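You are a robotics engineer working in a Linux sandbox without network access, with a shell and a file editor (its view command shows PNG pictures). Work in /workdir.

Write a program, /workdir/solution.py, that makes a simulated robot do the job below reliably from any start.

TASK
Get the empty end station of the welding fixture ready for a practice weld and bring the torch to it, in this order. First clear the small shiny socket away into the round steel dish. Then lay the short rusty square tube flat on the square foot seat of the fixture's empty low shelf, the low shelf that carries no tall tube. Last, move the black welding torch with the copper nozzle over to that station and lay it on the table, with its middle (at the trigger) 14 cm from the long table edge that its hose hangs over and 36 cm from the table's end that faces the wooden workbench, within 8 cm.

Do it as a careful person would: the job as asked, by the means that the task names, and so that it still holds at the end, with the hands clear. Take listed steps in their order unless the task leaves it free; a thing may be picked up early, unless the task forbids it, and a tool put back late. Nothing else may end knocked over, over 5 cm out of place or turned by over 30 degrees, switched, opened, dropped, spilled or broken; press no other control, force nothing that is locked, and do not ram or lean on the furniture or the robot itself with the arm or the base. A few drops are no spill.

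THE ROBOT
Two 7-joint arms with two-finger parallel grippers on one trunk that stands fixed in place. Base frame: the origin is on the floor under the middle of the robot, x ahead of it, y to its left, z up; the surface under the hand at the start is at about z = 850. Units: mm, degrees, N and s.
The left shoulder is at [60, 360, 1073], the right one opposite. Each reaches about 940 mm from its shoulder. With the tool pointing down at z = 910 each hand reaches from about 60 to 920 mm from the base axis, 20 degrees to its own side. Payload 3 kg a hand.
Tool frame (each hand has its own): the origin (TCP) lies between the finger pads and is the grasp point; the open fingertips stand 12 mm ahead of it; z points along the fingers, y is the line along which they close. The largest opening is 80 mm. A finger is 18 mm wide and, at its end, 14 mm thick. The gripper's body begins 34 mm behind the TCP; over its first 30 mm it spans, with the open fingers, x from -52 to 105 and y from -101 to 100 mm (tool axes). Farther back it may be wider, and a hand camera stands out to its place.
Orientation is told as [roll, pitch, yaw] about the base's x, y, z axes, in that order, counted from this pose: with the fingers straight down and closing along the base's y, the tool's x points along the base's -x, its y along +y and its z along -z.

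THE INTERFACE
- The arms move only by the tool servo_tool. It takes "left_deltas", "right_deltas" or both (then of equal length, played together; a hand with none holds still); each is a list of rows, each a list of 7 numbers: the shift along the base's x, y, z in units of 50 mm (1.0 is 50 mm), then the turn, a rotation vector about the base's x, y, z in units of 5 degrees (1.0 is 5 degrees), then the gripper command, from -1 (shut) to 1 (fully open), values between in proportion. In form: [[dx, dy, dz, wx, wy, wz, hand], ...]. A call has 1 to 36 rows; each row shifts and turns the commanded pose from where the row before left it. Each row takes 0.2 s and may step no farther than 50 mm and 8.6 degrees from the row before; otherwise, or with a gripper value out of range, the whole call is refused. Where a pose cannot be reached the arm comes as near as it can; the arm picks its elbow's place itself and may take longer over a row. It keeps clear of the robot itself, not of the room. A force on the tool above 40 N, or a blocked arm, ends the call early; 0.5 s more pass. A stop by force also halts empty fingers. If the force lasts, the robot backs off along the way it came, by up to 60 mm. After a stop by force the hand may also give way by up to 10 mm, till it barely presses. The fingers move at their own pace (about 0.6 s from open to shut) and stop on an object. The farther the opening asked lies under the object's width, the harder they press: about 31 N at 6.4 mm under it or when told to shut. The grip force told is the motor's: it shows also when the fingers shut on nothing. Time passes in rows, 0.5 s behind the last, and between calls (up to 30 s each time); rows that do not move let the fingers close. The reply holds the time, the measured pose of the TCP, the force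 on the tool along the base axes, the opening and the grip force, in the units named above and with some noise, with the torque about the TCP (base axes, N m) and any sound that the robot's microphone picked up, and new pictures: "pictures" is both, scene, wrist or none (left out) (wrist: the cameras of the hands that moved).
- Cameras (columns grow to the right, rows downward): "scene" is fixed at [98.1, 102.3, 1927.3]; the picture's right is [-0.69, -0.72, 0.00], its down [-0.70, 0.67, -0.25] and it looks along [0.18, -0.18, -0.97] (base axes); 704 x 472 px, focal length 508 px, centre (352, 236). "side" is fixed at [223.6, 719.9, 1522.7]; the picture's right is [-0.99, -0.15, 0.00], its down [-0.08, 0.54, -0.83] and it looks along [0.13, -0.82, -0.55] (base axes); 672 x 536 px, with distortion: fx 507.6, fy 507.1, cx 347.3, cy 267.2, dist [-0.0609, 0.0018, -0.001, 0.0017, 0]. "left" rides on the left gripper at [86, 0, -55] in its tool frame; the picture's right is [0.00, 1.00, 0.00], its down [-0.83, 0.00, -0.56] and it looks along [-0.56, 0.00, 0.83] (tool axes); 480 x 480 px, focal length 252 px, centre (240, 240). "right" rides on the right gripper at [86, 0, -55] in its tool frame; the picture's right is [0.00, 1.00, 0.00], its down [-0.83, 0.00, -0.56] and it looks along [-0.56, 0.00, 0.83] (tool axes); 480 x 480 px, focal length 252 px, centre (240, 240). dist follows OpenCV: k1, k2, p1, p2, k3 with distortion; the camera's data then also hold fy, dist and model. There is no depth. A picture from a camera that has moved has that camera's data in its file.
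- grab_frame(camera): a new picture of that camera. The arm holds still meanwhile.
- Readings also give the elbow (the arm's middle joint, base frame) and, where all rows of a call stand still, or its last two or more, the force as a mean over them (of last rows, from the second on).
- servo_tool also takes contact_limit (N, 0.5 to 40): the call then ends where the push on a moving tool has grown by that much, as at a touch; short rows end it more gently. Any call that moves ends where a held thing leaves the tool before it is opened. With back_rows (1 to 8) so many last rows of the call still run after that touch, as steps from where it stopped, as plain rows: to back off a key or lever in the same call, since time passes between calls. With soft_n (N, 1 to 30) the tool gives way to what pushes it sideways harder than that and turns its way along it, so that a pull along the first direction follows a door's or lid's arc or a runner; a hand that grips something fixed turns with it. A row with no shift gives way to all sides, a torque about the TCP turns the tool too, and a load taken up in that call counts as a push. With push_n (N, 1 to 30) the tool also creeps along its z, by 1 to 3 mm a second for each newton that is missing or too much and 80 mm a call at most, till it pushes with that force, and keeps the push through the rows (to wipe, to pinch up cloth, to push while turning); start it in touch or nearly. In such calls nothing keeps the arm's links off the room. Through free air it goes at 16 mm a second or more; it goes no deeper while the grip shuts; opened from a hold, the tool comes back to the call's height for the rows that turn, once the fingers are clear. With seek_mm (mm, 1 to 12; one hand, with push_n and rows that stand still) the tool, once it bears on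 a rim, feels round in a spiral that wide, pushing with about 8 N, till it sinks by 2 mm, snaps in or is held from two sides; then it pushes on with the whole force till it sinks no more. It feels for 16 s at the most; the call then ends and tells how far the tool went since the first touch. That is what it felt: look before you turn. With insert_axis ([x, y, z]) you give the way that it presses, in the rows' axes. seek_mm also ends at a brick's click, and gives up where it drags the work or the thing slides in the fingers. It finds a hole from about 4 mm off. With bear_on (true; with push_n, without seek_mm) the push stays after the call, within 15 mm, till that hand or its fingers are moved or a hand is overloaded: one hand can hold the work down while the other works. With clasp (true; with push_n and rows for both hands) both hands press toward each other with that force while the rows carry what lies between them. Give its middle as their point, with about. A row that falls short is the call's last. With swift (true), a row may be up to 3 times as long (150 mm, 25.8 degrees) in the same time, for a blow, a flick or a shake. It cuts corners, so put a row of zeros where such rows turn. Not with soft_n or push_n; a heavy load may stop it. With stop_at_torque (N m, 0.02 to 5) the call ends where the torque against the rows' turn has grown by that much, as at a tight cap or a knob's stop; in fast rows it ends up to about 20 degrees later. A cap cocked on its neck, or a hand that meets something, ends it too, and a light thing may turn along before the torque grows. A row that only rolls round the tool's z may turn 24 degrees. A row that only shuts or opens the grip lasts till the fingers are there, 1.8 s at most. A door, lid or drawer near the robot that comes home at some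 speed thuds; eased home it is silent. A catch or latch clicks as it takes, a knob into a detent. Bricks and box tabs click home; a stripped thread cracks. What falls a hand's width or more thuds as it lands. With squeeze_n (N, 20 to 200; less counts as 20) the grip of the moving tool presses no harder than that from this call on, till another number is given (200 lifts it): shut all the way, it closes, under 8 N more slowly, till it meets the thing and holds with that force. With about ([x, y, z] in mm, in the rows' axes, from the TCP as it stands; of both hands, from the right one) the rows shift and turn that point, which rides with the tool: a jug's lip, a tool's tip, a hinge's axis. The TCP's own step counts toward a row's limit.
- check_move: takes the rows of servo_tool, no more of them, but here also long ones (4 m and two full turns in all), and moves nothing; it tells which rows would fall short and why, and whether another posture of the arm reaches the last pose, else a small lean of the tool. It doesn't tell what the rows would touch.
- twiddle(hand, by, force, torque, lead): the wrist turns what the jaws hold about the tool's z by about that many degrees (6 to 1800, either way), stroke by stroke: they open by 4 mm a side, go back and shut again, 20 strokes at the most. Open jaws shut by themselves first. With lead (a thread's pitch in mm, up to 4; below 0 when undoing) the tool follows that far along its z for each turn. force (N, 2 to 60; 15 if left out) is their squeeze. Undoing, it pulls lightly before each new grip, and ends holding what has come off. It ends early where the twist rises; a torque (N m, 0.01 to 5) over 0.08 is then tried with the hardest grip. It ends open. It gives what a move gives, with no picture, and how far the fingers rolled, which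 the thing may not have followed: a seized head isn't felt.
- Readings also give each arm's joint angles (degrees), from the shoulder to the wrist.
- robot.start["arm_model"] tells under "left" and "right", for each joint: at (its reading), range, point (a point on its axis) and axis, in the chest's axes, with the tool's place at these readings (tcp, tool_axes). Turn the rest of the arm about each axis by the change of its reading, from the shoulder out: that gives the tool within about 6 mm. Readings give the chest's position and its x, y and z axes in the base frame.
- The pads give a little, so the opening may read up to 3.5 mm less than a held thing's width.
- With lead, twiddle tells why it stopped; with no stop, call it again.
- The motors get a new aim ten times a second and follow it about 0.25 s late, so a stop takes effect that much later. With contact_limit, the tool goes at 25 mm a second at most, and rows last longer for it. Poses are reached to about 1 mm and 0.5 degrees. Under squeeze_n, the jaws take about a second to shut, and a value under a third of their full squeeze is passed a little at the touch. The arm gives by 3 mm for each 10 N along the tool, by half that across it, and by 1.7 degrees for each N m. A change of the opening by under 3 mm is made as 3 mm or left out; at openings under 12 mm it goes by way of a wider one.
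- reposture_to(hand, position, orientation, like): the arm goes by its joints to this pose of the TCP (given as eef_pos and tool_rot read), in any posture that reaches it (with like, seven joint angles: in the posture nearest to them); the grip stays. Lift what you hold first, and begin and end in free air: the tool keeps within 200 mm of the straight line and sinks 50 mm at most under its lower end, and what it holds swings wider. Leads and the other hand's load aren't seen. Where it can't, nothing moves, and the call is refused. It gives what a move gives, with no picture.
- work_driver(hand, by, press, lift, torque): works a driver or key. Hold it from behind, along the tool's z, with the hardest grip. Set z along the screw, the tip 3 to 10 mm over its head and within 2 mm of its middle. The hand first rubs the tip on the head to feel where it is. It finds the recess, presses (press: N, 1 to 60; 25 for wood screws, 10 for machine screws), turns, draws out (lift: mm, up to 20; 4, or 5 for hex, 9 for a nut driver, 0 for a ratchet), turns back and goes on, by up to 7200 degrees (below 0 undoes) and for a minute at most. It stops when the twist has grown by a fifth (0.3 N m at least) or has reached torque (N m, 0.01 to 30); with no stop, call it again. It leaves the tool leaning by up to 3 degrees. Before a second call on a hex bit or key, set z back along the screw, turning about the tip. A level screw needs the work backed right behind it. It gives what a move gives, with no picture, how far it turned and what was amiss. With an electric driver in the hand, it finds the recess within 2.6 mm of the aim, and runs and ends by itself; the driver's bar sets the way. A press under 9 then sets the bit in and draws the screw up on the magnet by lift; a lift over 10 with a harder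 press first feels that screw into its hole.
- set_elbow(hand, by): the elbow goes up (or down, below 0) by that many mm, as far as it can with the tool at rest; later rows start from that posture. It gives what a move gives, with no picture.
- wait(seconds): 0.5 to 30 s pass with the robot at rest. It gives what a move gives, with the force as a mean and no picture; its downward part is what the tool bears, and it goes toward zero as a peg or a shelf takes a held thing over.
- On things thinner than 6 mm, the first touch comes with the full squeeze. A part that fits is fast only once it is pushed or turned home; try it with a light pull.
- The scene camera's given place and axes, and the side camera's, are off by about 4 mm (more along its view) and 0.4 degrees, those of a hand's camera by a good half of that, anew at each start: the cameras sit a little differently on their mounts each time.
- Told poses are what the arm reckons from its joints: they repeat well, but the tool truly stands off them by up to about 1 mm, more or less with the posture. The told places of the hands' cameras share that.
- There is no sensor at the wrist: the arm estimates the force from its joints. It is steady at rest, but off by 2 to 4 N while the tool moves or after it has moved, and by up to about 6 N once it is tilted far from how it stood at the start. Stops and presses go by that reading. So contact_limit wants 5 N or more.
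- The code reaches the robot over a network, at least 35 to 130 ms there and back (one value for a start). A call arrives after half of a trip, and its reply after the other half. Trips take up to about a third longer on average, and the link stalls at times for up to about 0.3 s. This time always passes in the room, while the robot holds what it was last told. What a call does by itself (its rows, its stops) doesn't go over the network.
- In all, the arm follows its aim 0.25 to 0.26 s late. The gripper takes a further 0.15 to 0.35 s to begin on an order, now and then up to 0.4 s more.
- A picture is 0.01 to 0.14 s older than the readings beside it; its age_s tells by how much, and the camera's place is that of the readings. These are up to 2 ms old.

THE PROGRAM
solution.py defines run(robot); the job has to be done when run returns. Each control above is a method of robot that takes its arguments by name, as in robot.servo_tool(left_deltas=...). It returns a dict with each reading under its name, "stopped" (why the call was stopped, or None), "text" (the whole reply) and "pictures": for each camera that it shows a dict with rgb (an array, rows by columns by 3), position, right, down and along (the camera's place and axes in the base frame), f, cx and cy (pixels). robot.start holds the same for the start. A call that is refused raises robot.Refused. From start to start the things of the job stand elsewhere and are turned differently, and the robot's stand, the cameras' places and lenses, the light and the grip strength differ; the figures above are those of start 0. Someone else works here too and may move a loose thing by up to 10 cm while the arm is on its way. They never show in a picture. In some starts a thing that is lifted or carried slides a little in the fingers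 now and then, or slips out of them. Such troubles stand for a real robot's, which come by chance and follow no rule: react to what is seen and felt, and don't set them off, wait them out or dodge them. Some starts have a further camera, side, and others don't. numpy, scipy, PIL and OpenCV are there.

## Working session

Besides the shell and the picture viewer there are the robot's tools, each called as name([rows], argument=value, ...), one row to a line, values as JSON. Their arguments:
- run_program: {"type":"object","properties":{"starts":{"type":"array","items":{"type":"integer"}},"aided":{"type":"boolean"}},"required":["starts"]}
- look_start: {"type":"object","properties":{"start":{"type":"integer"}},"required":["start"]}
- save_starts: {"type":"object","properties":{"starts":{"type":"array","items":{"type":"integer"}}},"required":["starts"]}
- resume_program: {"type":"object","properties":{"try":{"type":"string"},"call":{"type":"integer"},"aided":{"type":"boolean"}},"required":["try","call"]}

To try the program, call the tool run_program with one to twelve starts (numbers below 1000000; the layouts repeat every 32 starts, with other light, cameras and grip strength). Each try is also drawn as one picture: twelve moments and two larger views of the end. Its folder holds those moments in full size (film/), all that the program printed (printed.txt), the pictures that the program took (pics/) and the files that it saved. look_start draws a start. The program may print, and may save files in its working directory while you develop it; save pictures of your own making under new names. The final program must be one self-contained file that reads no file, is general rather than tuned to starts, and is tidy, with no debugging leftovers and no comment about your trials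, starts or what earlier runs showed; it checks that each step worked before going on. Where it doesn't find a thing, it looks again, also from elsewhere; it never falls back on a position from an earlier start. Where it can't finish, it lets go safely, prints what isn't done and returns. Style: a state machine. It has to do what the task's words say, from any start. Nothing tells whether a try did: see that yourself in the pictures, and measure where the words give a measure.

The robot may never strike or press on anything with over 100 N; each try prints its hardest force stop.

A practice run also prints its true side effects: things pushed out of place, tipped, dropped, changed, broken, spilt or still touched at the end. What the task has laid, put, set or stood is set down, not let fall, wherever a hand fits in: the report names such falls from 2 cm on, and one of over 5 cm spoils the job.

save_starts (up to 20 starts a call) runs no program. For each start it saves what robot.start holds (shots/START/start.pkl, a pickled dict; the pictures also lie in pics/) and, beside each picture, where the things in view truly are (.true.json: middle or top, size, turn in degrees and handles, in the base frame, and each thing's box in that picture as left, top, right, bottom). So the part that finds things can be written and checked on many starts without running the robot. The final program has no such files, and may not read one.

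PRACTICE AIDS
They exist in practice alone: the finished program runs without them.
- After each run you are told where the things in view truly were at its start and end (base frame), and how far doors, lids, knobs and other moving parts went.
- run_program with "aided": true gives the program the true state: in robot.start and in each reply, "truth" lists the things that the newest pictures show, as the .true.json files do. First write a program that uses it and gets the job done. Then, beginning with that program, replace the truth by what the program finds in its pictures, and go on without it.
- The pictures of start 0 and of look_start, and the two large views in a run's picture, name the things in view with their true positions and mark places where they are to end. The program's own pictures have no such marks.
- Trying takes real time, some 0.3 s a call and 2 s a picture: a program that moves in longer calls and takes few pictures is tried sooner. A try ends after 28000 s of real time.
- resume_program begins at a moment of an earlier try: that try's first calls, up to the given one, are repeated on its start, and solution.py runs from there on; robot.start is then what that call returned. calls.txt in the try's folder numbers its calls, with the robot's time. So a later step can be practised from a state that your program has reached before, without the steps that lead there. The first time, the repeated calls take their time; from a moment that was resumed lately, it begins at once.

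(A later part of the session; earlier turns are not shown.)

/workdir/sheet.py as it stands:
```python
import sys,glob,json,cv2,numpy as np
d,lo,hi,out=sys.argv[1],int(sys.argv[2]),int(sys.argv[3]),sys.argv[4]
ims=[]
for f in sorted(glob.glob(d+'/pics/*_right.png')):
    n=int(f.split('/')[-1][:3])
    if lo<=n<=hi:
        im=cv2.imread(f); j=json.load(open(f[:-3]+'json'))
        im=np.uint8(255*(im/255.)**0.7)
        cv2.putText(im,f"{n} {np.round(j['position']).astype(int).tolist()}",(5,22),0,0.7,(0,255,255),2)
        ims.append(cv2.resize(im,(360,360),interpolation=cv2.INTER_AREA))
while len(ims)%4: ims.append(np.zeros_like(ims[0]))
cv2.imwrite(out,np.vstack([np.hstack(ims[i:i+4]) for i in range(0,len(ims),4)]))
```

run_program(starts=[158,1000,2021,3342,4663,5984,7305,8626,9947,11268,12589,13910])

```text
start 158: the program ran to its end; ended at 295 s after 169 calls; force stops 0; side effects: none; picture: runs/018_start158/film.png
truly, at the start (base frame, mm): socket middle [471.0, -53.0, 864.0], turned 110.0 degrees; steel parts dish middle [412.0, -284.0, 871.0], turned 180.0 degrees; rusty tube end middle [371.0, -82.0, 863.0], turned -59.0 degrees; left foot seat top [746.0, -118.0, 1045.0], turned 90.0 degrees; welding torch middle [463.0, 154.0, 868.0], turned 90.0 degrees; welding table rear corner top [485.0, -140.0, 850.0], turned 90.0 degrees; left push clamp plunger middle [739.0, -170.0, 1336.0], slid to 12.1 (shut -1.0, open 14.0); left push clamp lever middle [779.0, -186.0, 1336.0], turned to 98.0 degrees (shut 0.0, open 98.0); middle clamp bar middle [786.0, 162.0, 1182.0], turned to 0.0 degrees (shut -1.0, open 82.0); left clamp bar middle [787.0, -162.0, 1381.0], turned to 0.0 degrees (shut -1.0, open 82.0); welding fixture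 middle [763.0, 152.0, 1156.0], turned 90.0 degrees; mitred upright middle [746.0, 419.0, 1299.0], turned -90.0 degrees; middle clamp lever middle [922.0, 162.0, 1168.0], turned to -0.0 degrees (shut 0.0, open 58.0); foot plate middle [741.0, 426.0, 1048.0], turned 90.0 degrees; gas nozzle middle [621.0, 64.0, 872.0], turned 90.0 degrees; torch trigger middle [430.0, 171.0, 867.0], slid to -0.0 (shut 0.0, open 5.0)
truly, at the end (base frame, mm): socket middle [410.0, -284.0, 878.0], turned 121.0 degrees; steel parts dish middle [412.0, -284.0, 871.0], turned 180.0 degrees; rusty tube end middle [748.0, -117.0, 1058.0], turned -180.0 degrees; left foot seat top [746.0, -118.0, 1045.0], turned 90.0 degrees; welding torch middle [489.0, 5.0, 868.0], turned 73.0 degrees; welding table rear corner top [485.0, -140.0, 850.0], turned 90.0 degrees; torch trigger middle [461.0, 31.0, 868.0], slid to -0.0 (shut 0.0, open 5.0); gas nozzle middle [615.0, -125.0, 868.0], turned 73.0 degrees; knurled table bolt middle [725.0, -25.0, 862.0], turned 90.0 degrees; left push clamp plunger middle [739.0, -170.0, 1336.0], slid to 12.1 (shut -1.0, open 14.0); welding fixture middle [763.0, 152.0, 1156.0], turned 90.0 degrees; left push clamp lever middle [779.0, -186.0, 1336.0], turned to 98.0 degrees (shut 0.0, open 98.0); middle clamp bar middle [786.0, 162.0, 1182.0], turned to -0.0 degrees (shut -1.0, open 82.0); left clamp bar middle [787.0, -162.0, 1381.0], turned to -0.0 degrees (shut -1.0, open 82.0); knurled table bolt middle [825.0, -75.0, 862.0], turned 90.0 degrees
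truly, parts that move: left push clamp plunger slides from -1 (shut) to 14 (open) mm: 12.1 at the start, 12.1 to 12.1 on the way, 12.1 at the end; left push clamp lever turns from 0 (shut) to 98 (open) degrees: 98 at the start, 98 to 98 on the way, 98 at the end; middle clamp bar turns from -1 (shut) to 82 (open) degrees: 0 at the start, 0 to 0 on the way, -0 at the end; left clamp bar turns from -1 (shut) to 82 (open) degrees: 0 at the start, 0 to 0 on the way, -0 at the end; middle clamp lever turns from 0 (shut) to 58 (open) degrees: -0 at the start, -0 to -0 on the way, -0 at the end; torch trigger slides from 0 (shut) to 5 (open) mm: -0 at the start, -0 to -0 on the way, -0 at the end
Done.

start 1000: the program ran to its end; ended at 287 s after 174 calls; force stops 0; side effects: none; picture: runs/018_start1000/film.png
truly, at the start (base frame, mm): socket middle [367.0, -126.0, 864.0], turned 48.0 degrees; steel parts dish middle [458.0, -263.0, 871.0], turned -38.0 degrees; rusty tube end middle [558.0, -74.0, 863.0], turned 35.0 degrees; left foot seat top [746.0, -118.0, 1045.0], turned 90.0 degrees; welding torch middle [463.0, 154.0, 868.0], turned 90.0 degrees; welding table rear corner top [485.0, -140.0, 850.0], turned 90.0 degrees; left clamp bar middle [787.0, -162.0, 1381.0], turned to 0.0 degrees (shut -1.0, open 82.0); middle clamp bar middle [786.0, 162.0, 1182.0], turned to 0.0 degrees (shut -1.0, open 82.0); mitred upright middle [746.0, 419.0, 1299.0], turned -90.0 degrees; welding fixture middle [763.0, 152.0, 1156.0], turned 90.0 degrees; foot plate middle [741.0, 426.0, 1048.0], turned 90.0 degrees; torch trigger middle [430.0, 171.0, 867.0], slid to -0.0 (shut 0.0, open 5.0); middle clamp lever middle [922.0, 162.0, 1168.0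], turned to -0.0 degrees (shut 0.0, open 58.0); gas nozzle middle [621.0, 64.0, 872.0], turned 90.0 degrees
truly, at the end (base frame, mm): socket middle [529.0, -213.0, 878.0], turned 59.0 degrees; steel parts dish middle [534.0, -215.0, 871.0], turned -37.0 degrees; rusty tube end middle [747.0, -117.0, 1058.0], turned 0.0 degrees; left foot seat top [746.0, -118.0, 1045.0], turned 90.0 degrees; welding torch middle [488.0, 5.0, 868.0], turned 73.0 degrees; welding table rear corner top [485.0, -140.0, 850.0], turned 90.0 degrees; torch trigger middle [461.0, 31.0, 868.0], slid to -0.0 (shut 0.0, open 5.0); gas nozzle middle [614.0, -126.0, 868.0], turned 73.0 degrees; knurled table bolt middle [725.0, -25.0, 862.0], turned 90.0 degrees; welding fixture middle [763.0, 152.0, 1156.0], turned 90.0 degrees; middle clamp bar middle [786.0, 162.0, 1182.0], turned to -0.0 degrees (shut -1.0, open 82.0); left clamp bar middle [787.0, -162.0, 1381.0], turned to -0.0 degrees (shut -1.0, open 82.0); knurled table bolt middle [825.0, -75.0, 862.0], turned 90.0 degrees
truly, parts that move: left clamp bar turns from -1 (shut) to 82 (open) degrees: 0 at the start, 0 to 0 on the way, -0 at the end; middle clamp bar turns from -1 (shut) to 82 (open) degrees: 0 at the start, 0 to 0 on the way, -0 at the end; torch trigger slides from 0 (shut) to 5 (open) mm: -0 at the start, -0 to -0 on the way, -0 at the end; middle clamp lever turns from 0 (shut) to 58 (open) degrees: -0 at the start, -0 to -0 on the way, -0 at the end
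Done.

start 2021: the program ran to its end; ended at 400 s after 238 calls; force stops 0; side effects: none; picture: runs/018_start2021/film.png
truly, at the start (base frame, mm): socket middle [551.0, -31.0, 864.0], turned -63.0 degrees; steel parts dish middle [515.0, -269.0, 871.0], turned -100.0 degrees; rusty tube end middle [509.0, -95.0, 863.0], turned -75.0 degrees; left foot seat top [746.0, -118.0, 1045.0], turned 90.0 degrees; welding torch middle [463.0, 154.0, 868.0], turned 90.0 degrees; welding table rear corner top [485.0, -140.0, 850.0], turned 90.0 degrees; middle clamp bar middle [786.0, 162.0, 1182.0], turned to 0.0 degrees (shut -1.0, open 82.0); left clamp bar middle [787.0, -162.0, 1381.0], turned to 0.0 degrees (shut -1.0, open 82.0); welding fixture middle [763.0, 152.0, 1156.0], turned 90.0 degrees; mitred upright middle [746.0, 419.0, 1299.0], turned -90.0 degrees; gas nozzle middle [621.0, 64.0, 872.0], turned 90.0 degrees; torch trigger middle [430.0, 171.0, 867.0], slid to -0.0 (shut 0.0, open 5.0); middle clamp lever middle [922.0, 162.0, 1168.0], turned to -0.0 degrees (shut 0.0, open 58.0); foot plate middle [741.0, 426.0, 1048.0], turned 90.0 degrees
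truly, at the end (base frame, mm): socket middle [513.0, -268.0, 878.0], turned -61.0 degrees; steel parts dish middle [515.0, -269.0, 871.0], turned -100.0 degrees; rusty tube end middle [746.0, -117.0, 1058.0], turned 180.0 degrees; left foot seat top [746.0, -118.0, 1045.0], turned 90.0 degrees; welding torch middle [488.0, 4.0, 868.0], turned 73.0 degrees; welding table rear corner top [485.0, -140.0, 850.0], turned 90.0 degrees; torch trigger middle [461.0, 30.0, 868.0], slid to -0.0 (shut 0.0, open 5.0); gas nozzle middle [613.0, -127.0, 868.0], turned 73.0 degrees; knurled table bolt middle [725.0, -25.0, 862.0], turned 90.0 degrees; welding fixture middle [763.0, 152.0, 1156.0], turned 90.0 degrees; middle clamp bar middle [786.0, 162.0, 1182.0], turned to -0.0 degrees (shut -1.0, open 82.0); left clamp bar middle [787.0, -162.0, 1381.0], turned to -0.0 degrees (shut -1.0, open 82.0); knurled table bolt middle [825.0, -75.0, 862.0], turned 90.0 degrees
truly, parts that move: middle clamp bar turns from -1 (shut) to 82 (open) degrees: 0 at the start, 0 to 0 on the way, -0 at the end; left clamp bar turns from -1 (shut) to 82 (open) degrees: 0 at the start, 0 to 0 on the way, -0 at the end; torch trigger slides from 0 (shut) to 5 (open) mm: -0 at the start, -0 to -0 on the way, -0 at the end; middle clamp lever turns from 0 (shut) to 58 (open) degrees: -0 at the start, -0 to -0 on the way, -0 at the end
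place_tube: the move was stopped (stopped in row 19 (right hand): the held thing left the tool; the commanded pose is now the measured one)
pick_tube: the move was stopped (stopped in row 6 (right hand): the held thing left the tool; the commanded pose is now the measured one)
Done.

start 3342: the program ran to its end; ended at 384 s after 235 calls; force stops 0; side effects: none; picture: runs/018_start3342/film.png
truly, at the start (base frame, mm): socket middle [377.0, -106.0, 864.0], turned 119.0 degrees; steel parts dish middle [502.0, -284.0, 871.0], turned -18.0 degrees; rusty tube end middle [466.0, -114.0, 863.0], turned -146.0 degrees; left foot seat top [746.0, -118.0, 1045.0], turned 90.0 degrees; welding torch middle [463.0, 154.0, 868.0], turned 90.0 degrees; welding table rear corner top [485.0, -140.0, 850.0], turned 90.0 degrees; middle clamp bar middle [786.0, 162.0, 1182.0], turned to 0.0 degrees (shut -1.0, open 82.0); welding fixture middle [763.0, 152.0, 1156.0], turned 90.0 degrees; left push clamp plunger middle [739.0, -170.0, 1336.0], slid to 12.1 (shut -1.0, open 14.0); mitred upright middle [746.0, 419.0, 1299.0], turned -90.0 degrees; left push clamp lever middle [779.0, -186.0, 1336.0], turned to 98.0 degrees (shut 0.0, open 98.0); torch trigger middle [430.0, 171.0, 867.0], slid to -0.0 (shut 0.0, open 5.0); foot plate middle [741.0, 426.0, 1048.0], turned 90.0 degrees; gas nozzle middle [621.0, 65.0, 872.0], turned 90.0 degrees; left clamp bar middle [787.0, -162.0, 1381.0], turned to 0.0 degrees (shut -1.0, open 82.0); middle clamp lever middle [922.0, 162.0, 1168.0], turned to -0.0 degrees (shut 0.0, open 58.0)
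truly, at the end (base frame, mm): socket middle [501.0, -284.0, 878.0], turned 120.0 degrees; steel parts dish middle [502.0, -284.0, 871.0], turned -18.0 degrees; rusty tube end middle [748.0, -117.0, 1058.0], turned 180.0 degrees; left foot seat top [746.0, -118.0, 1045.0], turned 90.0 degrees; welding torch middle [489.0, 6.0, 868.0], turned 74.0 degrees; welding table rear corner top [485.0, -140.0, 850.0], turned 90.0 degrees; torch trigger middle [462.0, 32.0, 868.0], slid to -0.0 (shut 0.0, open 5.0); gas nozzle middle [615.0, -124.0, 868.0], turned 74.0 degrees; knurled table bolt middle [725.0, -25.0, 862.0], turned 90.0 degrees; left push clamp plunger middle [739.0, -170.0, 1336.0], slid to 12.1 (shut -1.0, open 14.0); welding fixture middle [763.0, 152.0, 1156.0], turned 90.0 degrees; left push clamp lever middle [779.0, -186.0, 1336.0], turned to 98.0 degrees (shut 0.0, open 98.0); middle clamp bar middle [786.0, 162.0, 1182.0], turned to -0.0 degrees (shut -1.0, open 82.0); left clamp bar middle [787.0, -162.0, 1381.0], turned to -0.0 degrees (shut -1.0, open 82.0); knurled table bolt middle [825.0, -75.0, 862.0], turned 90.0 degrees
truly, parts that move: middle clamp bar turns from -1 (shut) to 82 (open) degrees: 0 at the start, 0 to 0 on the way, -0 at the end; left push clamp plunger slides from -1 (shut) to 14 (open) mm: 12.1 at the start, 12.1 to 12.1 on the way, 12.1 at the end; left push clamp lever turns from 0 (shut) to 98 (open) degrees: 98 at the start, 98 to 98 on the way, 98 at the end; torch trigger slides from 0 (shut) to 5 (open) mm: -0 at the start, -0 to -0 on the way, -0 at the end; left clamp bar turns from -1 (shut) to 82 (open) degrees: 0 at the start, 0 to 0 on the way, -0 at the end; middle clamp lever turns from 0 (shut) to 58 (open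) degrees: -0 at the start, -0 to -0 on the way, -0 at the end
place_tube: the move was stopped (stopped in row 8 (right hand): the held thing left the tool; the commanded pose is now the measured one)
place_tube: the move was stopped (stopped in row 11 (right hand): the held thing left the tool; the commanded pose is now the measured one)
Done.

start 4663: the program ran to its end; ended at 315 s after 192 calls; force stops 0; side effects: none; picture: runs/018_start4663/film.png
truly, at the start (base frame, mm): socket middle [304.0, -192.0, 864.0], turned -126.0 degrees; steel parts dish middle [343.0, -314.0, 871.0], turned -94.0 degrees; rusty tube end middle [286.0, -106.0, 863.0], turned 155.0 degrees; left foot seat top [646.0, -218.0, 1045.0], turned 90.0 degrees; welding torch middle [353.0, 34.0, 868.0], turned 79.0 degrees; welding table rear corner top [385.0, -240.0, 850.0], turned 90.0 degrees; left clamp lever middle [672.0, -396.0, 1381.0], turned to -0.0 degrees (shut 0.0, open 58.0); middle clamp bar middle [686.0, 62.0, 1182.0], turned to 0.0 degrees (shut -1.0, open 82.0); left clamp bar middle [687.0, -262.0, 1381.0], turned to 0.0 degrees (shut -1.0, open 82.0); welding fixture middle [663.0, 52.0, 1156.0], turned 90.0 degrees; mitred upright middle [646.0, 319.0, 1299.0], turned -90.0 degrees; middle clamp lever middle [822.0, 62.0, 1168.0], turned to -0.0 degrees (shut 0.0, open 58.0); gas nozzle middle [491.0, -83.0, 872.0], turned 79.0 degrees; foot plate middle [641.0, 326.0, 1048.0], turned 90.0 degrees
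truly, at the end (base frame, mm): socket middle [402.0, -304.0, 878.0], turned -121.0 degrees; steel parts dish middle [403.0, -305.0, 871.0], turned -90.0 degrees; rusty tube end middle [647.0, -216.0, 1058.0], turned 1.0 degrees; left foot seat top [646.0, -218.0, 1045.0], turned 90.0 degrees; welding torch middle [390.0, -93.0, 868.0], turned 74.0 degrees; welding table rear corner top [385.0, -240.0, 850.0], turned 90.0 degrees; torch trigger middle [362.0, -68.0, 868.0], slid to -0.0 (shut 0.0, open 5.0); gas nozzle middle [517.0, -222.0, 868.0], turned 74.0 degrees; knurled table bolt middle [625.0, -125.0, 862.0], turned 90.0 degrees; welding fixture middle [663.0, 52.0, 1156.0], turned 90.0 degrees; middle clamp bar middle [686.0, 62.0, 1182.0], turned to -0.0 degrees (shut -1.0, open 82.0); left clamp bar middle [687.0, -262.0, 1381.0], turned to -0.0 degrees (shut -1.0, open 82.0); knurled table bolt middle [725.0, -175.0, 862.0], turned 90.0 degrees; mitred upright middle [646.0, 319.0, 1299.0], turned -90.0 degrees; crossbar middle [416.0, 639.0, 863.0], turned 177.0 degrees; crossbar middle [420.0, 668.0, 863.0], turned 177.0 degrees
truly, parts that move: left clamp lever turns from 0 (shut) to 58 (open) degrees: -0 at the start, -0 to -0 on the way, 0 at the end; middle clamp bar turns from -1 (shut) to 82 (open) degrees: 0 at the start, 0 to 0 on the way, -0 at the end; left clamp bar turns from -1 (shut) to 82 (open) degrees: 0 at the start, 0 to 0 on the way, -0 at the end; middle clamp lever turns from 0 (shut) to 58 (open) degrees: -0 at the start, -0 to -0 on the way, -0 at the end; torch trigger slides from 0 (shut) to 5 (open) mm: -0 at the start, -0 to -0 on the way, -0 at the end
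pick_socket: the socket does not show where it was seen
Done.

start 5984: the program ran to its end; ended at 540 s after 344 calls; force stops 0; side effects: none; picture: runs/018_start5984/film.png
truly, at the start (base frame, mm): socket middle [294.0, -136.0, 864.0], turned 19.0 degrees; steel parts dish middle [350.0, -258.0, 871.0], turned 24.0 degrees; rusty tube end middle [363.0, -46.0, 863.0], turned 51.0 degrees; left foot seat top [646.0, -118.0, 1045.0], turned 90.0 degrees; welding torch middle [350.0, 130.0, 868.0], turned 77.0 degrees; welding table rear corner top [385.0, -140.0, 850.0], turned 90.0 degrees; middle clamp bar middle [686.0, 162.0, 1182.0], turned to 0.0 degrees (shut -1.0, open 82.0); middle clamp lever middle [822.0, 162.0, 1168.0], turned to -0.0 degrees (shut 0.0, open 58.0); welding fixture middle [663.0, 152.0, 1156.0], turned 90.0 degrees; mitred upright middle [646.0, 419.0, 1299.0], turned -90.0 degrees; foot plate middle [641.0, 426.0, 1048.0], turned 90.0 degrees; knurled table bolt middle [625.0, 275.0, 862.0], turned 90.0 degrees; knurled table bolt middle [725.0, 325.0, 862.0], turned 90.0 degrees; knurled table bolt middle [625.0, -25.0, 862.0], turned 90.0 degrees; gas nozzle middle [484.0, 8.0, 872.0], turned 77.0 degrees
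truly, at the end (base frame, mm): socket middle [420.0, -210.0, 878.0], turned 18.0 degrees; steel parts dish middle [421.0, -209.0, 871.0], turned 24.0 degrees; rusty tube end middle [646.0, -117.0, 1058.0], turned 180.0 degrees; left foot seat top [646.0, -118.0, 1045.0], turned 90.0 degrees; welding torch middle [390.0, 7.0, 868.0], turned 74.0 degrees; welding table rear corner top [385.0, -140.0, 850.0], turned 90.0 degrees; torch trigger middle [362.0, 32.0, 868.0], slid to -0.0 (shut 0.0, open 5.0); gas nozzle middle [517.0, -122.0, 868.0], turned 74.0 degrees; knurled table bolt middle [625.0, -25.0, 862.0], turned 90.0 degrees; welding fixture middle [663.0, 152.0, 1156.0], turned 90.0 degrees; mitred upright middle [646.0, 419.0, 1299.0], turned -90.0 degrees; middle clamp bar middle [686.0, 162.0, 1182.0], turned to -0.0 degrees (shut -1.0, open 82.0); knurled table bolt middle [725.0, -75.0, 862.0], turned 90.0 degrees; foot plate middle [641.0, 426.0, 1048.0], turned 90.0 degrees
truly, parts that move: middle clamp bar turns from -1 (shut) to 82 (open) degrees: 0 at the start, 0 to 0 on the way, -0 at the end; middle clamp lever turns from 0 (shut) to 58 (open) degrees: -0 at the start, -0 to -0 on the way, -0 at the end; torch trigger slides from 0 (shut) to 5 (open) mm: -0 at the start, -0 to -0 on the way, -0 at the end
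place_tube: the move was stopped (stopped in row 6 (right hand): the held thing left the tool; the commanded pose is now the measured one)
pick_tube: the move was stopped (stopped in row 6 (right hand): the held thing left the tool; the commanded pose is now the measured one)
place_tube: the move was stopped (stopped in row 15 (right hand): the held thing left the tool; the commanded pose is now the measured one)
place_tube: the move was stopped (stopped in row 16 (right hand): the held thing left the tool; the commanded pose is now the measured one)
Done.

start 7305: the program ran to its end; ended at 380 s after 229 calls; force stops 0; side effects: none; picture: runs/018_start7305/film.png
truly, at the start (base frame, mm): socket middle [361.0, -159.0, 864.0], turned 27.0 degrees; steel parts dish middle [429.0, -436.0, 871.0], turned -86.0 degrees; rusty tube end middle [425.0, -271.0, 863.0], turned -150.0 degrees; left foot seat top [646.0, -268.0, 1045.0], turned 90.0 degrees; welding torch middle [349.0, -21.0, 868.0], turned 77.0 degrees; welding table rear corner top [385.0, -290.0, 850.0], turned 90.0 degrees; middle clamp bar middle [686.0, 12.0, 1182.0], turned to 0.0 degrees (shut -1.0, open 82.0); welding fixture middle [663.0, 2.0, 1156.0], turned 90.0 degrees; middle clamp lever middle [822.0, 12.0, 1168.0], turned to -0.0 degrees (shut 0.0, open 58.0); mitred upright middle [646.0, 269.0, 1299.0], turned -90.0 degrees; left clamp lever middle [672.0, -446.0, 1381.0], turned to -0.0 degrees (shut 0.0, open 58.0); left push clamp lever middle [679.0, -336.0, 1336.0], turned to 98.0 degrees (shut 0.0, open 98.0); left clamp bar middle [687.0, -312.0, 1381.0], turned to 0.0 degrees (shut -1.0, open 82.0); foot plate middle [641.0, 276.0, 1048.0],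 turned 90.0 degrees; gas nozzle middle [482.0, -145.0, 872.0], turned 77.0 degrees; knurled table bolt middle [625.0, 125.0, 862.0], turned 90.0 degrees
truly, at the end (base frame, mm): socket middle [427.0, -435.0, 878.0], turned 33.0 degrees; steel parts dish middle [429.0, -436.0, 871.0], turned -86.0 degrees; rusty tube end middle [648.0, -266.0, 1058.0], turned 1.0 degrees; left foot seat top [646.0, -268.0, 1045.0], turned 90.0 degrees; welding torch middle [389.0, -143.0, 868.0], turned 74.0 degrees; welding table rear corner top [385.0, -290.0, 850.0], turned 90.0 degrees; torch trigger middle [362.0, -118.0, 868.0], slid to -0.0 (shut 0.0, open 5.0); gas nozzle middle [516.0, -272.0, 868.0], turned 74.0 degrees; knurled table bolt middle [625.0, -175.0, 862.0], turned 90.0 degrees; welding fixture middle [663.0, 2.0, 1156.0], turned 90.0 degrees; left push clamp lever middle [679.0, -336.0, 1336.0], turned to 98.0 degrees (shut 0.0, open 98.0); middle clamp bar middle [686.0, 12.0, 1182.0], turned to -0.0 degrees (shut -1.0, open 82.0); left clamp bar middle [687.0, -312.0, 1381.0], turned to -0.0 degrees (shut -1.0, open 82.0); knurled table bolt middle [725.0, -225.0, 862.0], turned 90.0 degrees; crossbar middle [432.0, 646.0, 863.0], turned 177.0 degrees
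truly, parts that move: middle clamp bar turns from -1 (shut) to 82 (open) degrees: 0 at the start, 0 to 0 on the way, -0 at the end; middle clamp lever turns from 0 (shut) to 58 (open) degrees: -0 at the start, -0 to -0 on the way, -0 at the end; left clamp lever turns from 0 (shut) to 58 (open) degrees: -0 at the start, -0 to -0 on the way, 0 at the end; left push clamp lever turns from 0 (shut) to 98 (open) degrees: 98 at the start, 98 to 98 on the way, 98 at the end; left clamp bar turns from -1 (shut) to 82 (open) degrees: 0 at the start, 0 to 0 on the way, -0 at the end; torch trigger slides from 0 (shut) to 5 (open) mm: -0 at the start, -0 to -0 on the way, -0 at the end
pick_socket: the socket does not show where it was seen
Done.

start 8626: the program ran to its end; ended at 282 s after 166 calls; force stops 0; side effects: none; picture: runs/018_start8626/film.png
truly, at the start (base frame, mm): socket middle [415.0, -185.0, 864.0], turned -96.0 degrees; steel parts dish middle [335.0, -323.0, 871.0], turned -70.0 degrees; rusty tube end middle [351.0, -104.0, 863.0], turned -96.0 degrees; left foot seat top [646.0, -218.0, 1045.0], turned 90.0 degrees; welding torch middle [353.0, 34.0, 868.0], turned 79.0 degrees; welding table rear corner top [385.0, -240.0, 850.0], turned 90.0 degrees; middle clamp bar middle [686.0, 62.0, 1182.0], turned to 0.0 degrees (shut -1.0, open 82.0); left push clamp lever middle [679.0, -286.0, 1336.0], turned to 98.0 degrees (shut 0.0, open 98.0); welding fixture middle [663.0, 52.0, 1156.0], turned 90.0 degrees; left clamp bar middle [687.0, -262.0, 1381.0], turned to 0.0 degrees (shut -1.0, open 82.0); mitred upright middle [646.0, 319.0, 1299.0], turned -90.0 degrees; middle clamp lever middle [822.0, 62.0, 1168.0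], turned to -0.0 degrees (shut 0.0, open 58.0); foot plate middle [641.0, 326.0, 1048.0], turned 90.0 degrees; gas nozzle middle [491.0, -83.0, 872.0], turned 79.0 degrees
truly, at the end (base frame, mm): socket middle [354.0, -319.0, 878.0], turned -119.0 degrees; steel parts dish middle [335.0, -323.0, 871.0], turned -70.0 degrees; rusty tube end middle [648.0, -216.0, 1058.0], turned -180.0 degrees; left foot seat top [646.0, -218.0, 1045.0], turned 90.0 degrees; welding torch middle [390.0, -94.0, 868.0], turned 74.0 degrees; welding table rear corner top [385.0, -240.0, 850.0], turned 90.0 degrees; torch trigger middle [363.0, -69.0, 868.0], slid to -0.0 (shut 0.0, open 5.0); gas nozzle middle [517.0, -224.0, 868.0], turned 74.0 degrees; knurled table bolt middle [625.0, -125.0, 862.0], turned 90.0 degrees; welding fixture middle [663.0, 52.0, 1156.0], turned 90.0 degrees; left push clamp lever middle [679.0, -286.0, 1336.0], turned to 98.0 degrees (shut 0.0, open 98.0); middle clamp bar middle [686.0, 62.0, 1182.0], turned to -0.0 degrees (shut -1.0, open 82.0); left clamp bar middle [687.0, -262.0, 1381.0], turned to -0.0 degrees (shut -1.0, open 82.0); knurled table bolt middle [725.0, -175.0, 862.0], turned 90.0 degrees; mitred upright middle [646.0, 319.0, 1299.0], turned -90.0 degrees
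truly, parts that move: middle clamp bar turns from -1 (shut) to 82 (open) degrees: 0 at the start, 0 to 0 on the way, -0 at the end; left push clamp lever turns from 0 (shut) to 98 (open) degrees: 98 at the start, 98 to 98 on the way, 98 at the end; left clamp bar turns from -1 (shut) to 82 (open) degrees: 0 at the start, 0 to 0 on the way, -0 at the end; middle clamp lever turns from 0 (shut) to 58 (open) degrees: -0 at the start, -0 to -0 on the way, -0 at the end; torch trigger slides from 0 (shut) to 5 (open) mm: -0 at the start, -0 to -0 on the way, -0 at the end
Done.

start 9947: the program ran to its end; ended at 303 s after 167 calls; force stops 0; side effects: none; picture: runs/018_start9947/film.png
truly, at the start (base frame, mm): socket middle [418.0, -169.0, 864.0], turned -23.0 degrees; steel parts dish middle [474.0, -283.0, 871.0], turned 85.0 degrees; rusty tube end middle [412.0, -96.0, 863.0], turned 94.0 degrees; left foot seat top [696.0, -168.0, 1045.0], turned 90.0 degrees; welding torch middle [413.0, 104.0, 868.0], turned 90.0 degrees; welding table rear corner top [435.0, -190.0, 850.0], turned 90.0 degrees; middle clamp bar middle [736.0, 112.0, 1182.0], turned to 0.0 degrees (shut -1.0, open 82.0); left push clamp plunger middle [689.0, -220.0, 1336.0], slid to 12.1 (shut -1.0, open 14.0); welding fixture middle [713.0, 102.0, 1156.0], turned 90.0 degrees; left push clamp lever middle [729.0, -236.0, 1336.0], turned to 98.0 degrees (shut 0.0, open 98.0); left clamp lever middle [722.0, -346.0, 1381.0], turned to -0.0 degrees (shut 0.0, open 58.0); left clamp bar middle [737.0, -212.0, 1381.0], turned to 0.0 degrees (shut -1.0, open 82.0); middle clamp lever middle [872.0, 112.0, 1168.0], turned to -0.0 degrees (shut 0.0, open 58.0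); mitred upright middle [696.0, 369.0, 1299.0], turned -90.0 degrees; gas nozzle middle [571.0, 15.0, 872.0], turned 90.0 degrees; foot plate middle [691.0, 376.0, 1048.0], turned 90.0 degrees
truly, at the end (base frame, mm): socket middle [474.0, -281.0, 878.0], turned -53.0 degrees; steel parts dish middle [474.0, -283.0, 871.0], turned 85.0 degrees; rusty tube end middle [697.0, -166.0, 1058.0], turned 0.0 degrees; left foot seat top [696.0, -168.0, 1045.0], turned 90.0 degrees; welding torch middle [439.0, -45.0, 868.0], turned 73.0 degrees; welding table rear corner top [435.0, -190.0, 850.0], turned 90.0 degrees; torch trigger middle [412.0, -19.0, 868.0], slid to -0.0 (shut 0.0, open 5.0); gas nozzle middle [564.0, -176.0, 868.0], turned 73.0 degrees; knurled table bolt middle [675.0, -75.0, 862.0], turned 90.0 degrees; left push clamp plunger middle [689.0, -220.0, 1336.0], slid to 12.1 (shut -1.0, open 14.0); welding fixture middle [713.0, 102.0, 1156.0], turned 90.0 degrees; left push clamp lever middle [729.0, -236.0, 1336.0], turned to 98.0 degrees (shut 0.0, open 98.0); middle clamp bar middle [736.0, 112.0, 1182.0], turned to -0.0 degrees (shut -1.0, open 82.0); left clamp bar middle [737.0, -212.0, 1381.0], turned to -0.0 degrees (shut -1.0, open 82.0); knurled table bolt middle [775.0, -125.0, 862.0], turned 90.0 degrees; mitred upright middle [696.0, 369.0, 1299.0], turned -90.0 degrees
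truly, parts that move: middle clamp bar turns from -1 (shut) to 82 (open) degrees: 0 at the start, 0 to 0 on the way, -0 at the end; left push clamp plunger slides from -1 (shut) to 14 (open) mm: 12.1 at the start, 12.1 to 12.1 on the way, 12.1 at the end; left push clamp lever turns from 0 (shut) to 98 (open) degrees: 98 at the start, 98 to 98 on the way, 98 at the end; left clamp lever turns from 0 (shut) to 58 (open) degrees: -0 at the start, -0 to -0 on the way, 0 at the end; left clamp bar turns from -1 (shut) to 82 (open) degrees: 0 at the start, 0 to 0 on the way, -0 at the end; middle clamp lever turns from 0 (shut) to 58 (open) degrees: -0 at the start, -0 to -0 on the way, -0 at the end; torch trigger slides from 0 (shut) to 5 (open) mm: -0 at the start, -0 to -0 on the way, -0 at the end
Done.

start 11268: the program ran to its end; ended at 282 s after 170 calls; force stops 0; side effects: none; picture: runs/018_start11268/film.png
truly, at the start (base frame, mm): socket middle [586.0, -159.0, 864.0], turned 99.0 degrees; steel parts dish middle [431.0, -256.0, 871.0], turned 73.0 degrees; rusty tube end middle [571.0, -60.0, 863.0], turned 121.0 degrees; left foot seat top [746.0, -118.0, 1045.0], turned 90.0 degrees; welding torch middle [463.0, 154.0, 868.0], turned 90.0 degrees; welding table rear corner top [485.0, -140.0, 850.0], turned 90.0 degrees; left clamp lever middle [771.0, -297.0, 1381.0], turned to -0.0 degrees (shut 0.0, open 58.0); middle clamp bar middle [786.0, 162.0, 1182.0], turned to 0.0 degrees (shut -1.0, open 82.0); left push clamp lever middle [779.0, -186.0, 1336.0], turned to 98.0 degrees (shut 0.0, open 98.0); left clamp bar middle [787.0, -162.0, 1381.0], turned to 0.0 degrees (shut -1.0, open 82.0); welding fixture middle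 [763.0, 152.0, 1156.0], turned 90.0 degrees; gas nozzle middle [621.0, 64.0, 872.0], turned 90.0 degrees; torch trigger middle [430.0, 171.0, 867.0], slid to -0.0 (shut 0.0, open 5.0); mitred upright middle [746.0, 419.0, 1299.0], turned -90.0 degrees; middle clamp lever middle [922.0, 162.0, 1168.0], turned to -0.0 degrees (shut 0.0, open 58.0); right push clamp plunger middle [739.0, 456.0, 1335.0], slid to -0.0 (shut -1.0, open 14.0)
truly, at the end (base frame, mm): socket middle [432.0, -256.0, 878.0], turned 100.0 degrees; steel parts dish middle [431.0, -256.0, 871.0], turned 73.0 degrees; rusty tube end middle [745.0, -117.0, 1058.0], turned 179.0 degrees; left foot seat top [746.0, -118.0, 1045.0], turned 90.0 degrees; welding torch middle [488.0, 5.0, 868.0], turned 73.0 degrees; welding table rear corner top [485.0, -140.0, 850.0], turned 90.0 degrees; torch trigger middle [461.0, 31.0, 868.0], slid to -0.0 (shut 0.0, open 5.0); gas nozzle middle [613.0, -126.0, 868.0], turned 73.0 degrees; knurled table bolt middle [725.0, -25.0, 862.0], turned 90.0 degrees; welding fixture middle [763.0, 152.0, 1156.0], turned 90.0 degrees; left push clamp lever middle [779.0, -186.0, 1336.0], turned to 98.0 degrees (shut 0.0, open 98.0); middle clamp bar middle [786.0, 162.0, 1182.0], turned to -0.0 degrees (shut -1.0, open 82.0); left clamp bar middle [787.0, -162.0, 1381.0], turned to -0.0 degrees (shut -1.0, open 82.0); knurled table bolt middle [825.0, -75.0, 862.0], turned 90.0 degrees; left clamp lever middle [771.0, -297.0, 1381.0], turned to 0.0 degrees (shut 0.0, open 58.0)
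truly, parts that move: left clamp lever turns from 0 (shut) to 58 (open) degrees: -0 at the start, -0 to -0 on the way, 0 at the end; middle clamp bar turns from -1 (shut) to 82 (open) degrees: 0 at the start, 0 to 0 on the way, -0 at the end; left push clamp lever turns from 0 (shut) to 98 (open) degrees: 98 at the start, 98 to 98 on the way, 98 at the end; left clamp bar turns from -1 (shut) to 82 (open) degrees: 0 at the start, 0 to 0 on the way, -0 at the end; torch trigger slides from 0 (shut) to 5 (open) mm: -0 at the start, -0 to -0 on the way, -0 at the end; middle clamp lever turns from 0 (shut) to 58 (open) degrees: -0 at the start, -0 to -0 on the way, -0 at the end; right push clamp plunger slides from -1 (shut) to 14 (open) mm: -0 at the start, -0 to -0 on the way, -0 at the end
Done.

start 12589: the program ran to its end; ended at 370 s after 221 calls; force stops 0; side effects: none; picture: runs/018_start12589/film.png
truly, at the start (base frame, mm): socket middle [342.0, -119.0, 864.0], turned -142.0 degrees; steel parts dish middle [389.0, -320.0, 871.0], turned -69.0 degrees; rusty tube end middle [417.0, -183.0, 863.0], turned -5.0 degrees; left foot seat top [696.0, -218.0, 1045.0], turned 90.0 degrees; welding torch middle [413.0, 54.0, 868.0], turned 90.0 degrees; welding table rear corner top [435.0, -240.0, 850.0], turned 90.0 degrees; middle clamp bar middle [736.0, 62.0, 1182.0], turned to 0.0 degrees (shut -1.0, open 82.0); welding fixture middle [713.0, 52.0, 1156.0], turned 90.0 degrees; left clamp bar middle [737.0, -262.0, 1381.0], turned to 0.0 degrees (shut -1.0, open 82.0); middle clamp lever middle [872.0, 62.0, 1168.0], turned to -0.0 degrees (shut 0.0, open 58.0); mitred upright middle [696.0, 319.0, 1299.0], turned -90.0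 degrees; gas nozzle middle [571.0, -36.0, 872.0], turned 90.0 degrees; foot plate middle [691.0, 326.0, 1048.0], turned 90.0 degrees; knurled table bolt middle [675.0, -125.0, 862.0], turned 90.0 degrees; torch trigger middle [380.0, 71.0, 867.0], slid to -0.0 (shut 0.0, open 5.0); knurled table bolt middle [675.0, 175.0, 862.0], turned 90.0 degrees
truly, at the end (base frame, mm): socket middle [447.0, -346.0, 873.0], turned 180.0 degrees; steel parts dish middle [428.0, -351.0, 871.0], turned -71.0 degrees; rusty tube end middle [696.0, -217.0, 1058.0], turned 0.0 degrees; left foot seat top [696.0, -218.0, 1045.0], turned 90.0 degrees; welding torch middle [439.0, -94.0, 868.0], turned 74.0 degrees; welding table rear corner top [435.0, -240.0, 850.0], turned 90.0 degrees; torch trigger middle [412.0, -69.0, 868.0], slid to -0.0 (shut 0.0, open 5.0); gas nozzle middle [565.0, -224.0, 868.0], turned 74.0 degrees; knurled table bolt middle [675.0, -125.0, 862.0], turned 90.0 degrees; welding fixture middle [713.0, 52.0, 1156.0], turned 90.0 degrees; middle clamp bar middle [736.0, 62.0, 1182.0], turned to -0.0 degrees (shut -1.0, open 82.0); left clamp bar middle [737.0, -262.0, 1381.0], turned to -0.0 degrees (shut -1.0, open 82.0); knurled table bolt middle [775.0, -175.0, 862.0], turned 90.0 degrees
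truly, parts that move: middle clamp bar turns from -1 (shut) to 82 (open) degrees: 0 at the start, 0 to 0 on the way, -0 at the end; left clamp bar turns from -1 (shut) to 82 (open) degrees: 0 at the start, 0 to 0 on the way, -0 at the end; middle clamp lever turns from 0 (shut) to 58 (open) degrees: -0 at the start, -0 to -0 on the way, -0 at the end; torch trigger slides from 0 (shut) to 5 (open) mm: -0 at the start, -0 to -0 on the way, -0 at the end
place_socket: the move was stopped (stopped in row 7 (right hand): the held thing left the tool; the commanded pose is now the measured one)
pick_socket: there is no room for the hand
place_socket: the move was stopped (stopped in row 11 (right hand): the held thing left the tool; the commanded pose is now the measured one)
Done.

start 13910: the program ran to its end; ended at 316 s after 191 calls; force stops 0; side effects: none; picture: runs/018_start13910/film.png
truly, at the start (base frame, mm): socket middle [335.0, -220.0, 864.0], turned -160.0 degrees; steel parts dish middle [399.0, -344.0, 871.0], turned -14.0 degrees; rusty tube end middle [288.0, -127.0, 863.0], turned -113.0 degrees; left foot seat top [646.0, -218.0, 1045.0], turned 90.0 degrees; welding torch middle [353.0, 34.0, 868.0], turned 79.0 degrees; welding table rear corner top [385.0, -240.0, 850.0], turned 90.0 degrees; middle clamp bar middle [686.0, 62.0, 1182.0], turned to 0.0 degrees (shut -1.0, open 82.0); left clamp lever middle [672.0, -396.0, 1381.0], turned to -0.0 degrees (shut 0.0, open 58.0); left push clamp plunger middle [639.0, -270.0, 1336.0], slid to 12.1 (shut -1.0, open 14.0); left push clamp lever middle [679.0, -286.0, 1336.0], turned to 98.0 degrees (shut 0.0, open 98.0); welding fixture middle [663.0, 52.0, 1156.0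], turned 90.0 degrees; middle clamp lever middle [822.0, 62.0, 1168.0], turned to -0.0 degrees (shut 0.0, open 58.0); left clamp bar middle [687.0, -262.0, 1381.0], turned to 0.0 degrees (shut -1.0, open 82.0); mitred upright middle [646.0, 319.0, 1299.0], turned -90.0 degrees; right push clamp plunger middle [639.0, 356.0, 1335.0], slid to 0.0 (shut -1.0, open 14.0); right clamp bar middle [687.0, 360.0, 1387.0], turned to 0.0 degrees (shut -1.0, open 82.0)
truly, at the end (base frame, mm): socket middle [399.0, -343.0, 878.0], turned -160.0 degrees; steel parts dish middle [399.0, -344.0, 871.0], turned -14.0 degrees; rusty tube end middle [649.0, -216.0, 1058.0], turned 0.0 degrees; left foot seat top [646.0, -218.0, 1045.0], turned 90.0 degrees; welding torch middle [390.0, -92.0, 868.0], turned 74.0 degrees; welding table rear corner top [385.0, -240.0, 850.0], turned 90.0 degrees; torch trigger middle [362.0, -67.0, 868.0], slid to -0.0 (shut 0.0, open 5.0); gas nozzle middle [516.0, -222.0, 868.0], turned 74.0 degrees; knurled table bolt middle [625.0, -125.0, 862.0], turned 90.0 degrees; left push clamp plunger middle [639.0, -270.0, 1336.0], slid to 12.1 (shut -1.0, open 14.0); welding fixture middle [663.0, 52.0, 1156.0], turned 90.0 degrees; left push clamp lever middle [679.0, -286.0, 1336.0], turned to 98.0 degrees (shut 0.0, open 98.0); middle clamp bar middle [686.0, 62.0, 1182.0], turned to -0.0 degrees (shut -1.0, open 82.0); right push clamp plunger middle [639.0, 356.0, 1335.0], slid to 0.0 (shut -1.0, open 14.0); left clamp bar middle [687.0, -262.0, 1381.0], turned to -0.0 degrees (shut -1.0, open 82.0); knurled table bolt middle [725.0, -175.0, 862.0], turned 90.0 degrees
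truly, parts that move: middle clamp bar turns from -1 (shut) to 82 (open) degrees: 0 at the start, 0 to 0 on the way, -0 at the end; left clamp lever turns from 0 (shut) to 58 (open) degrees: -0 at the start, -0 to -0 on the way, 0 at the end; left push clamp plunger slides from -1 (shut) to 14 (open) mm: 12.1 at the start, 12.1 to 12.1 on the way, 12.1 at the end; left push clamp lever turns from 0 (shut) to 98 (open) degrees: 98 at the start, 98 to 98 on the way, 98 at the end; middle clamp lever turns from 0 (shut) to 58 (open) degrees: -0 at the start, -0 to -0 on the way, -0 at the end; left clamp bar turns from -1 (shut) to 82 (open) degrees: 0 at the start, 0 to 0 on the way, -0 at the end; right push clamp plunger slides from -1 (shut) to 14 (open) mm: 0 at the start, 0 to 0 on the way, 0 at the end; right clamp bar turns from -1 (shut) to 82 (open) degrees: 0 at the start, 0 to 0 on the way, 0 at the end
pick_socket: the socket does not show where it was seen
Done.
```

```bash
cd /workdir && ls runs/018_start12589/pics | grep right.png | tr '\n' ' '; python3 sheet.py runs/018_start12589 46 128 v/s1.png
```

```text
000_right.png 006_right.png 009_right.png 011_right.png 013_right.png 016_right.png 018_right.png 021_right.png 023_right.png 026_right.png 028_right.png 036_right.png 039_right.png 041_right.png 043_right.png 046_right.png 048_right.png 054_right.png 056_right.png 059_right.png 077_right.png 079_right.png 082_right.png 084_right.png 086_right.png 089_right.png 098_right.png 100_right.png 102_right.png 105_right.png 107_right.png 109_right.png 115_right.png 117_right.png 120_right.png 130_right.png 133_right.png 135_right.png 145_right.png 147_right.png 149_right.png 152_right.png 154_right.png 156_right.png 163_right.png 165_right.png 168_right.png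 188_right.png 190_right.png 193_right.png 195_right.png 197_right.png 199_right.png 206_right.png 208_right.png 213_right.png 215_right.png 218_right.png 221_right.png 236_right.png 238_right.png 240_right.png 242_right.png 244_right.png 246_right.png 253_right.png 255_right.png 
```

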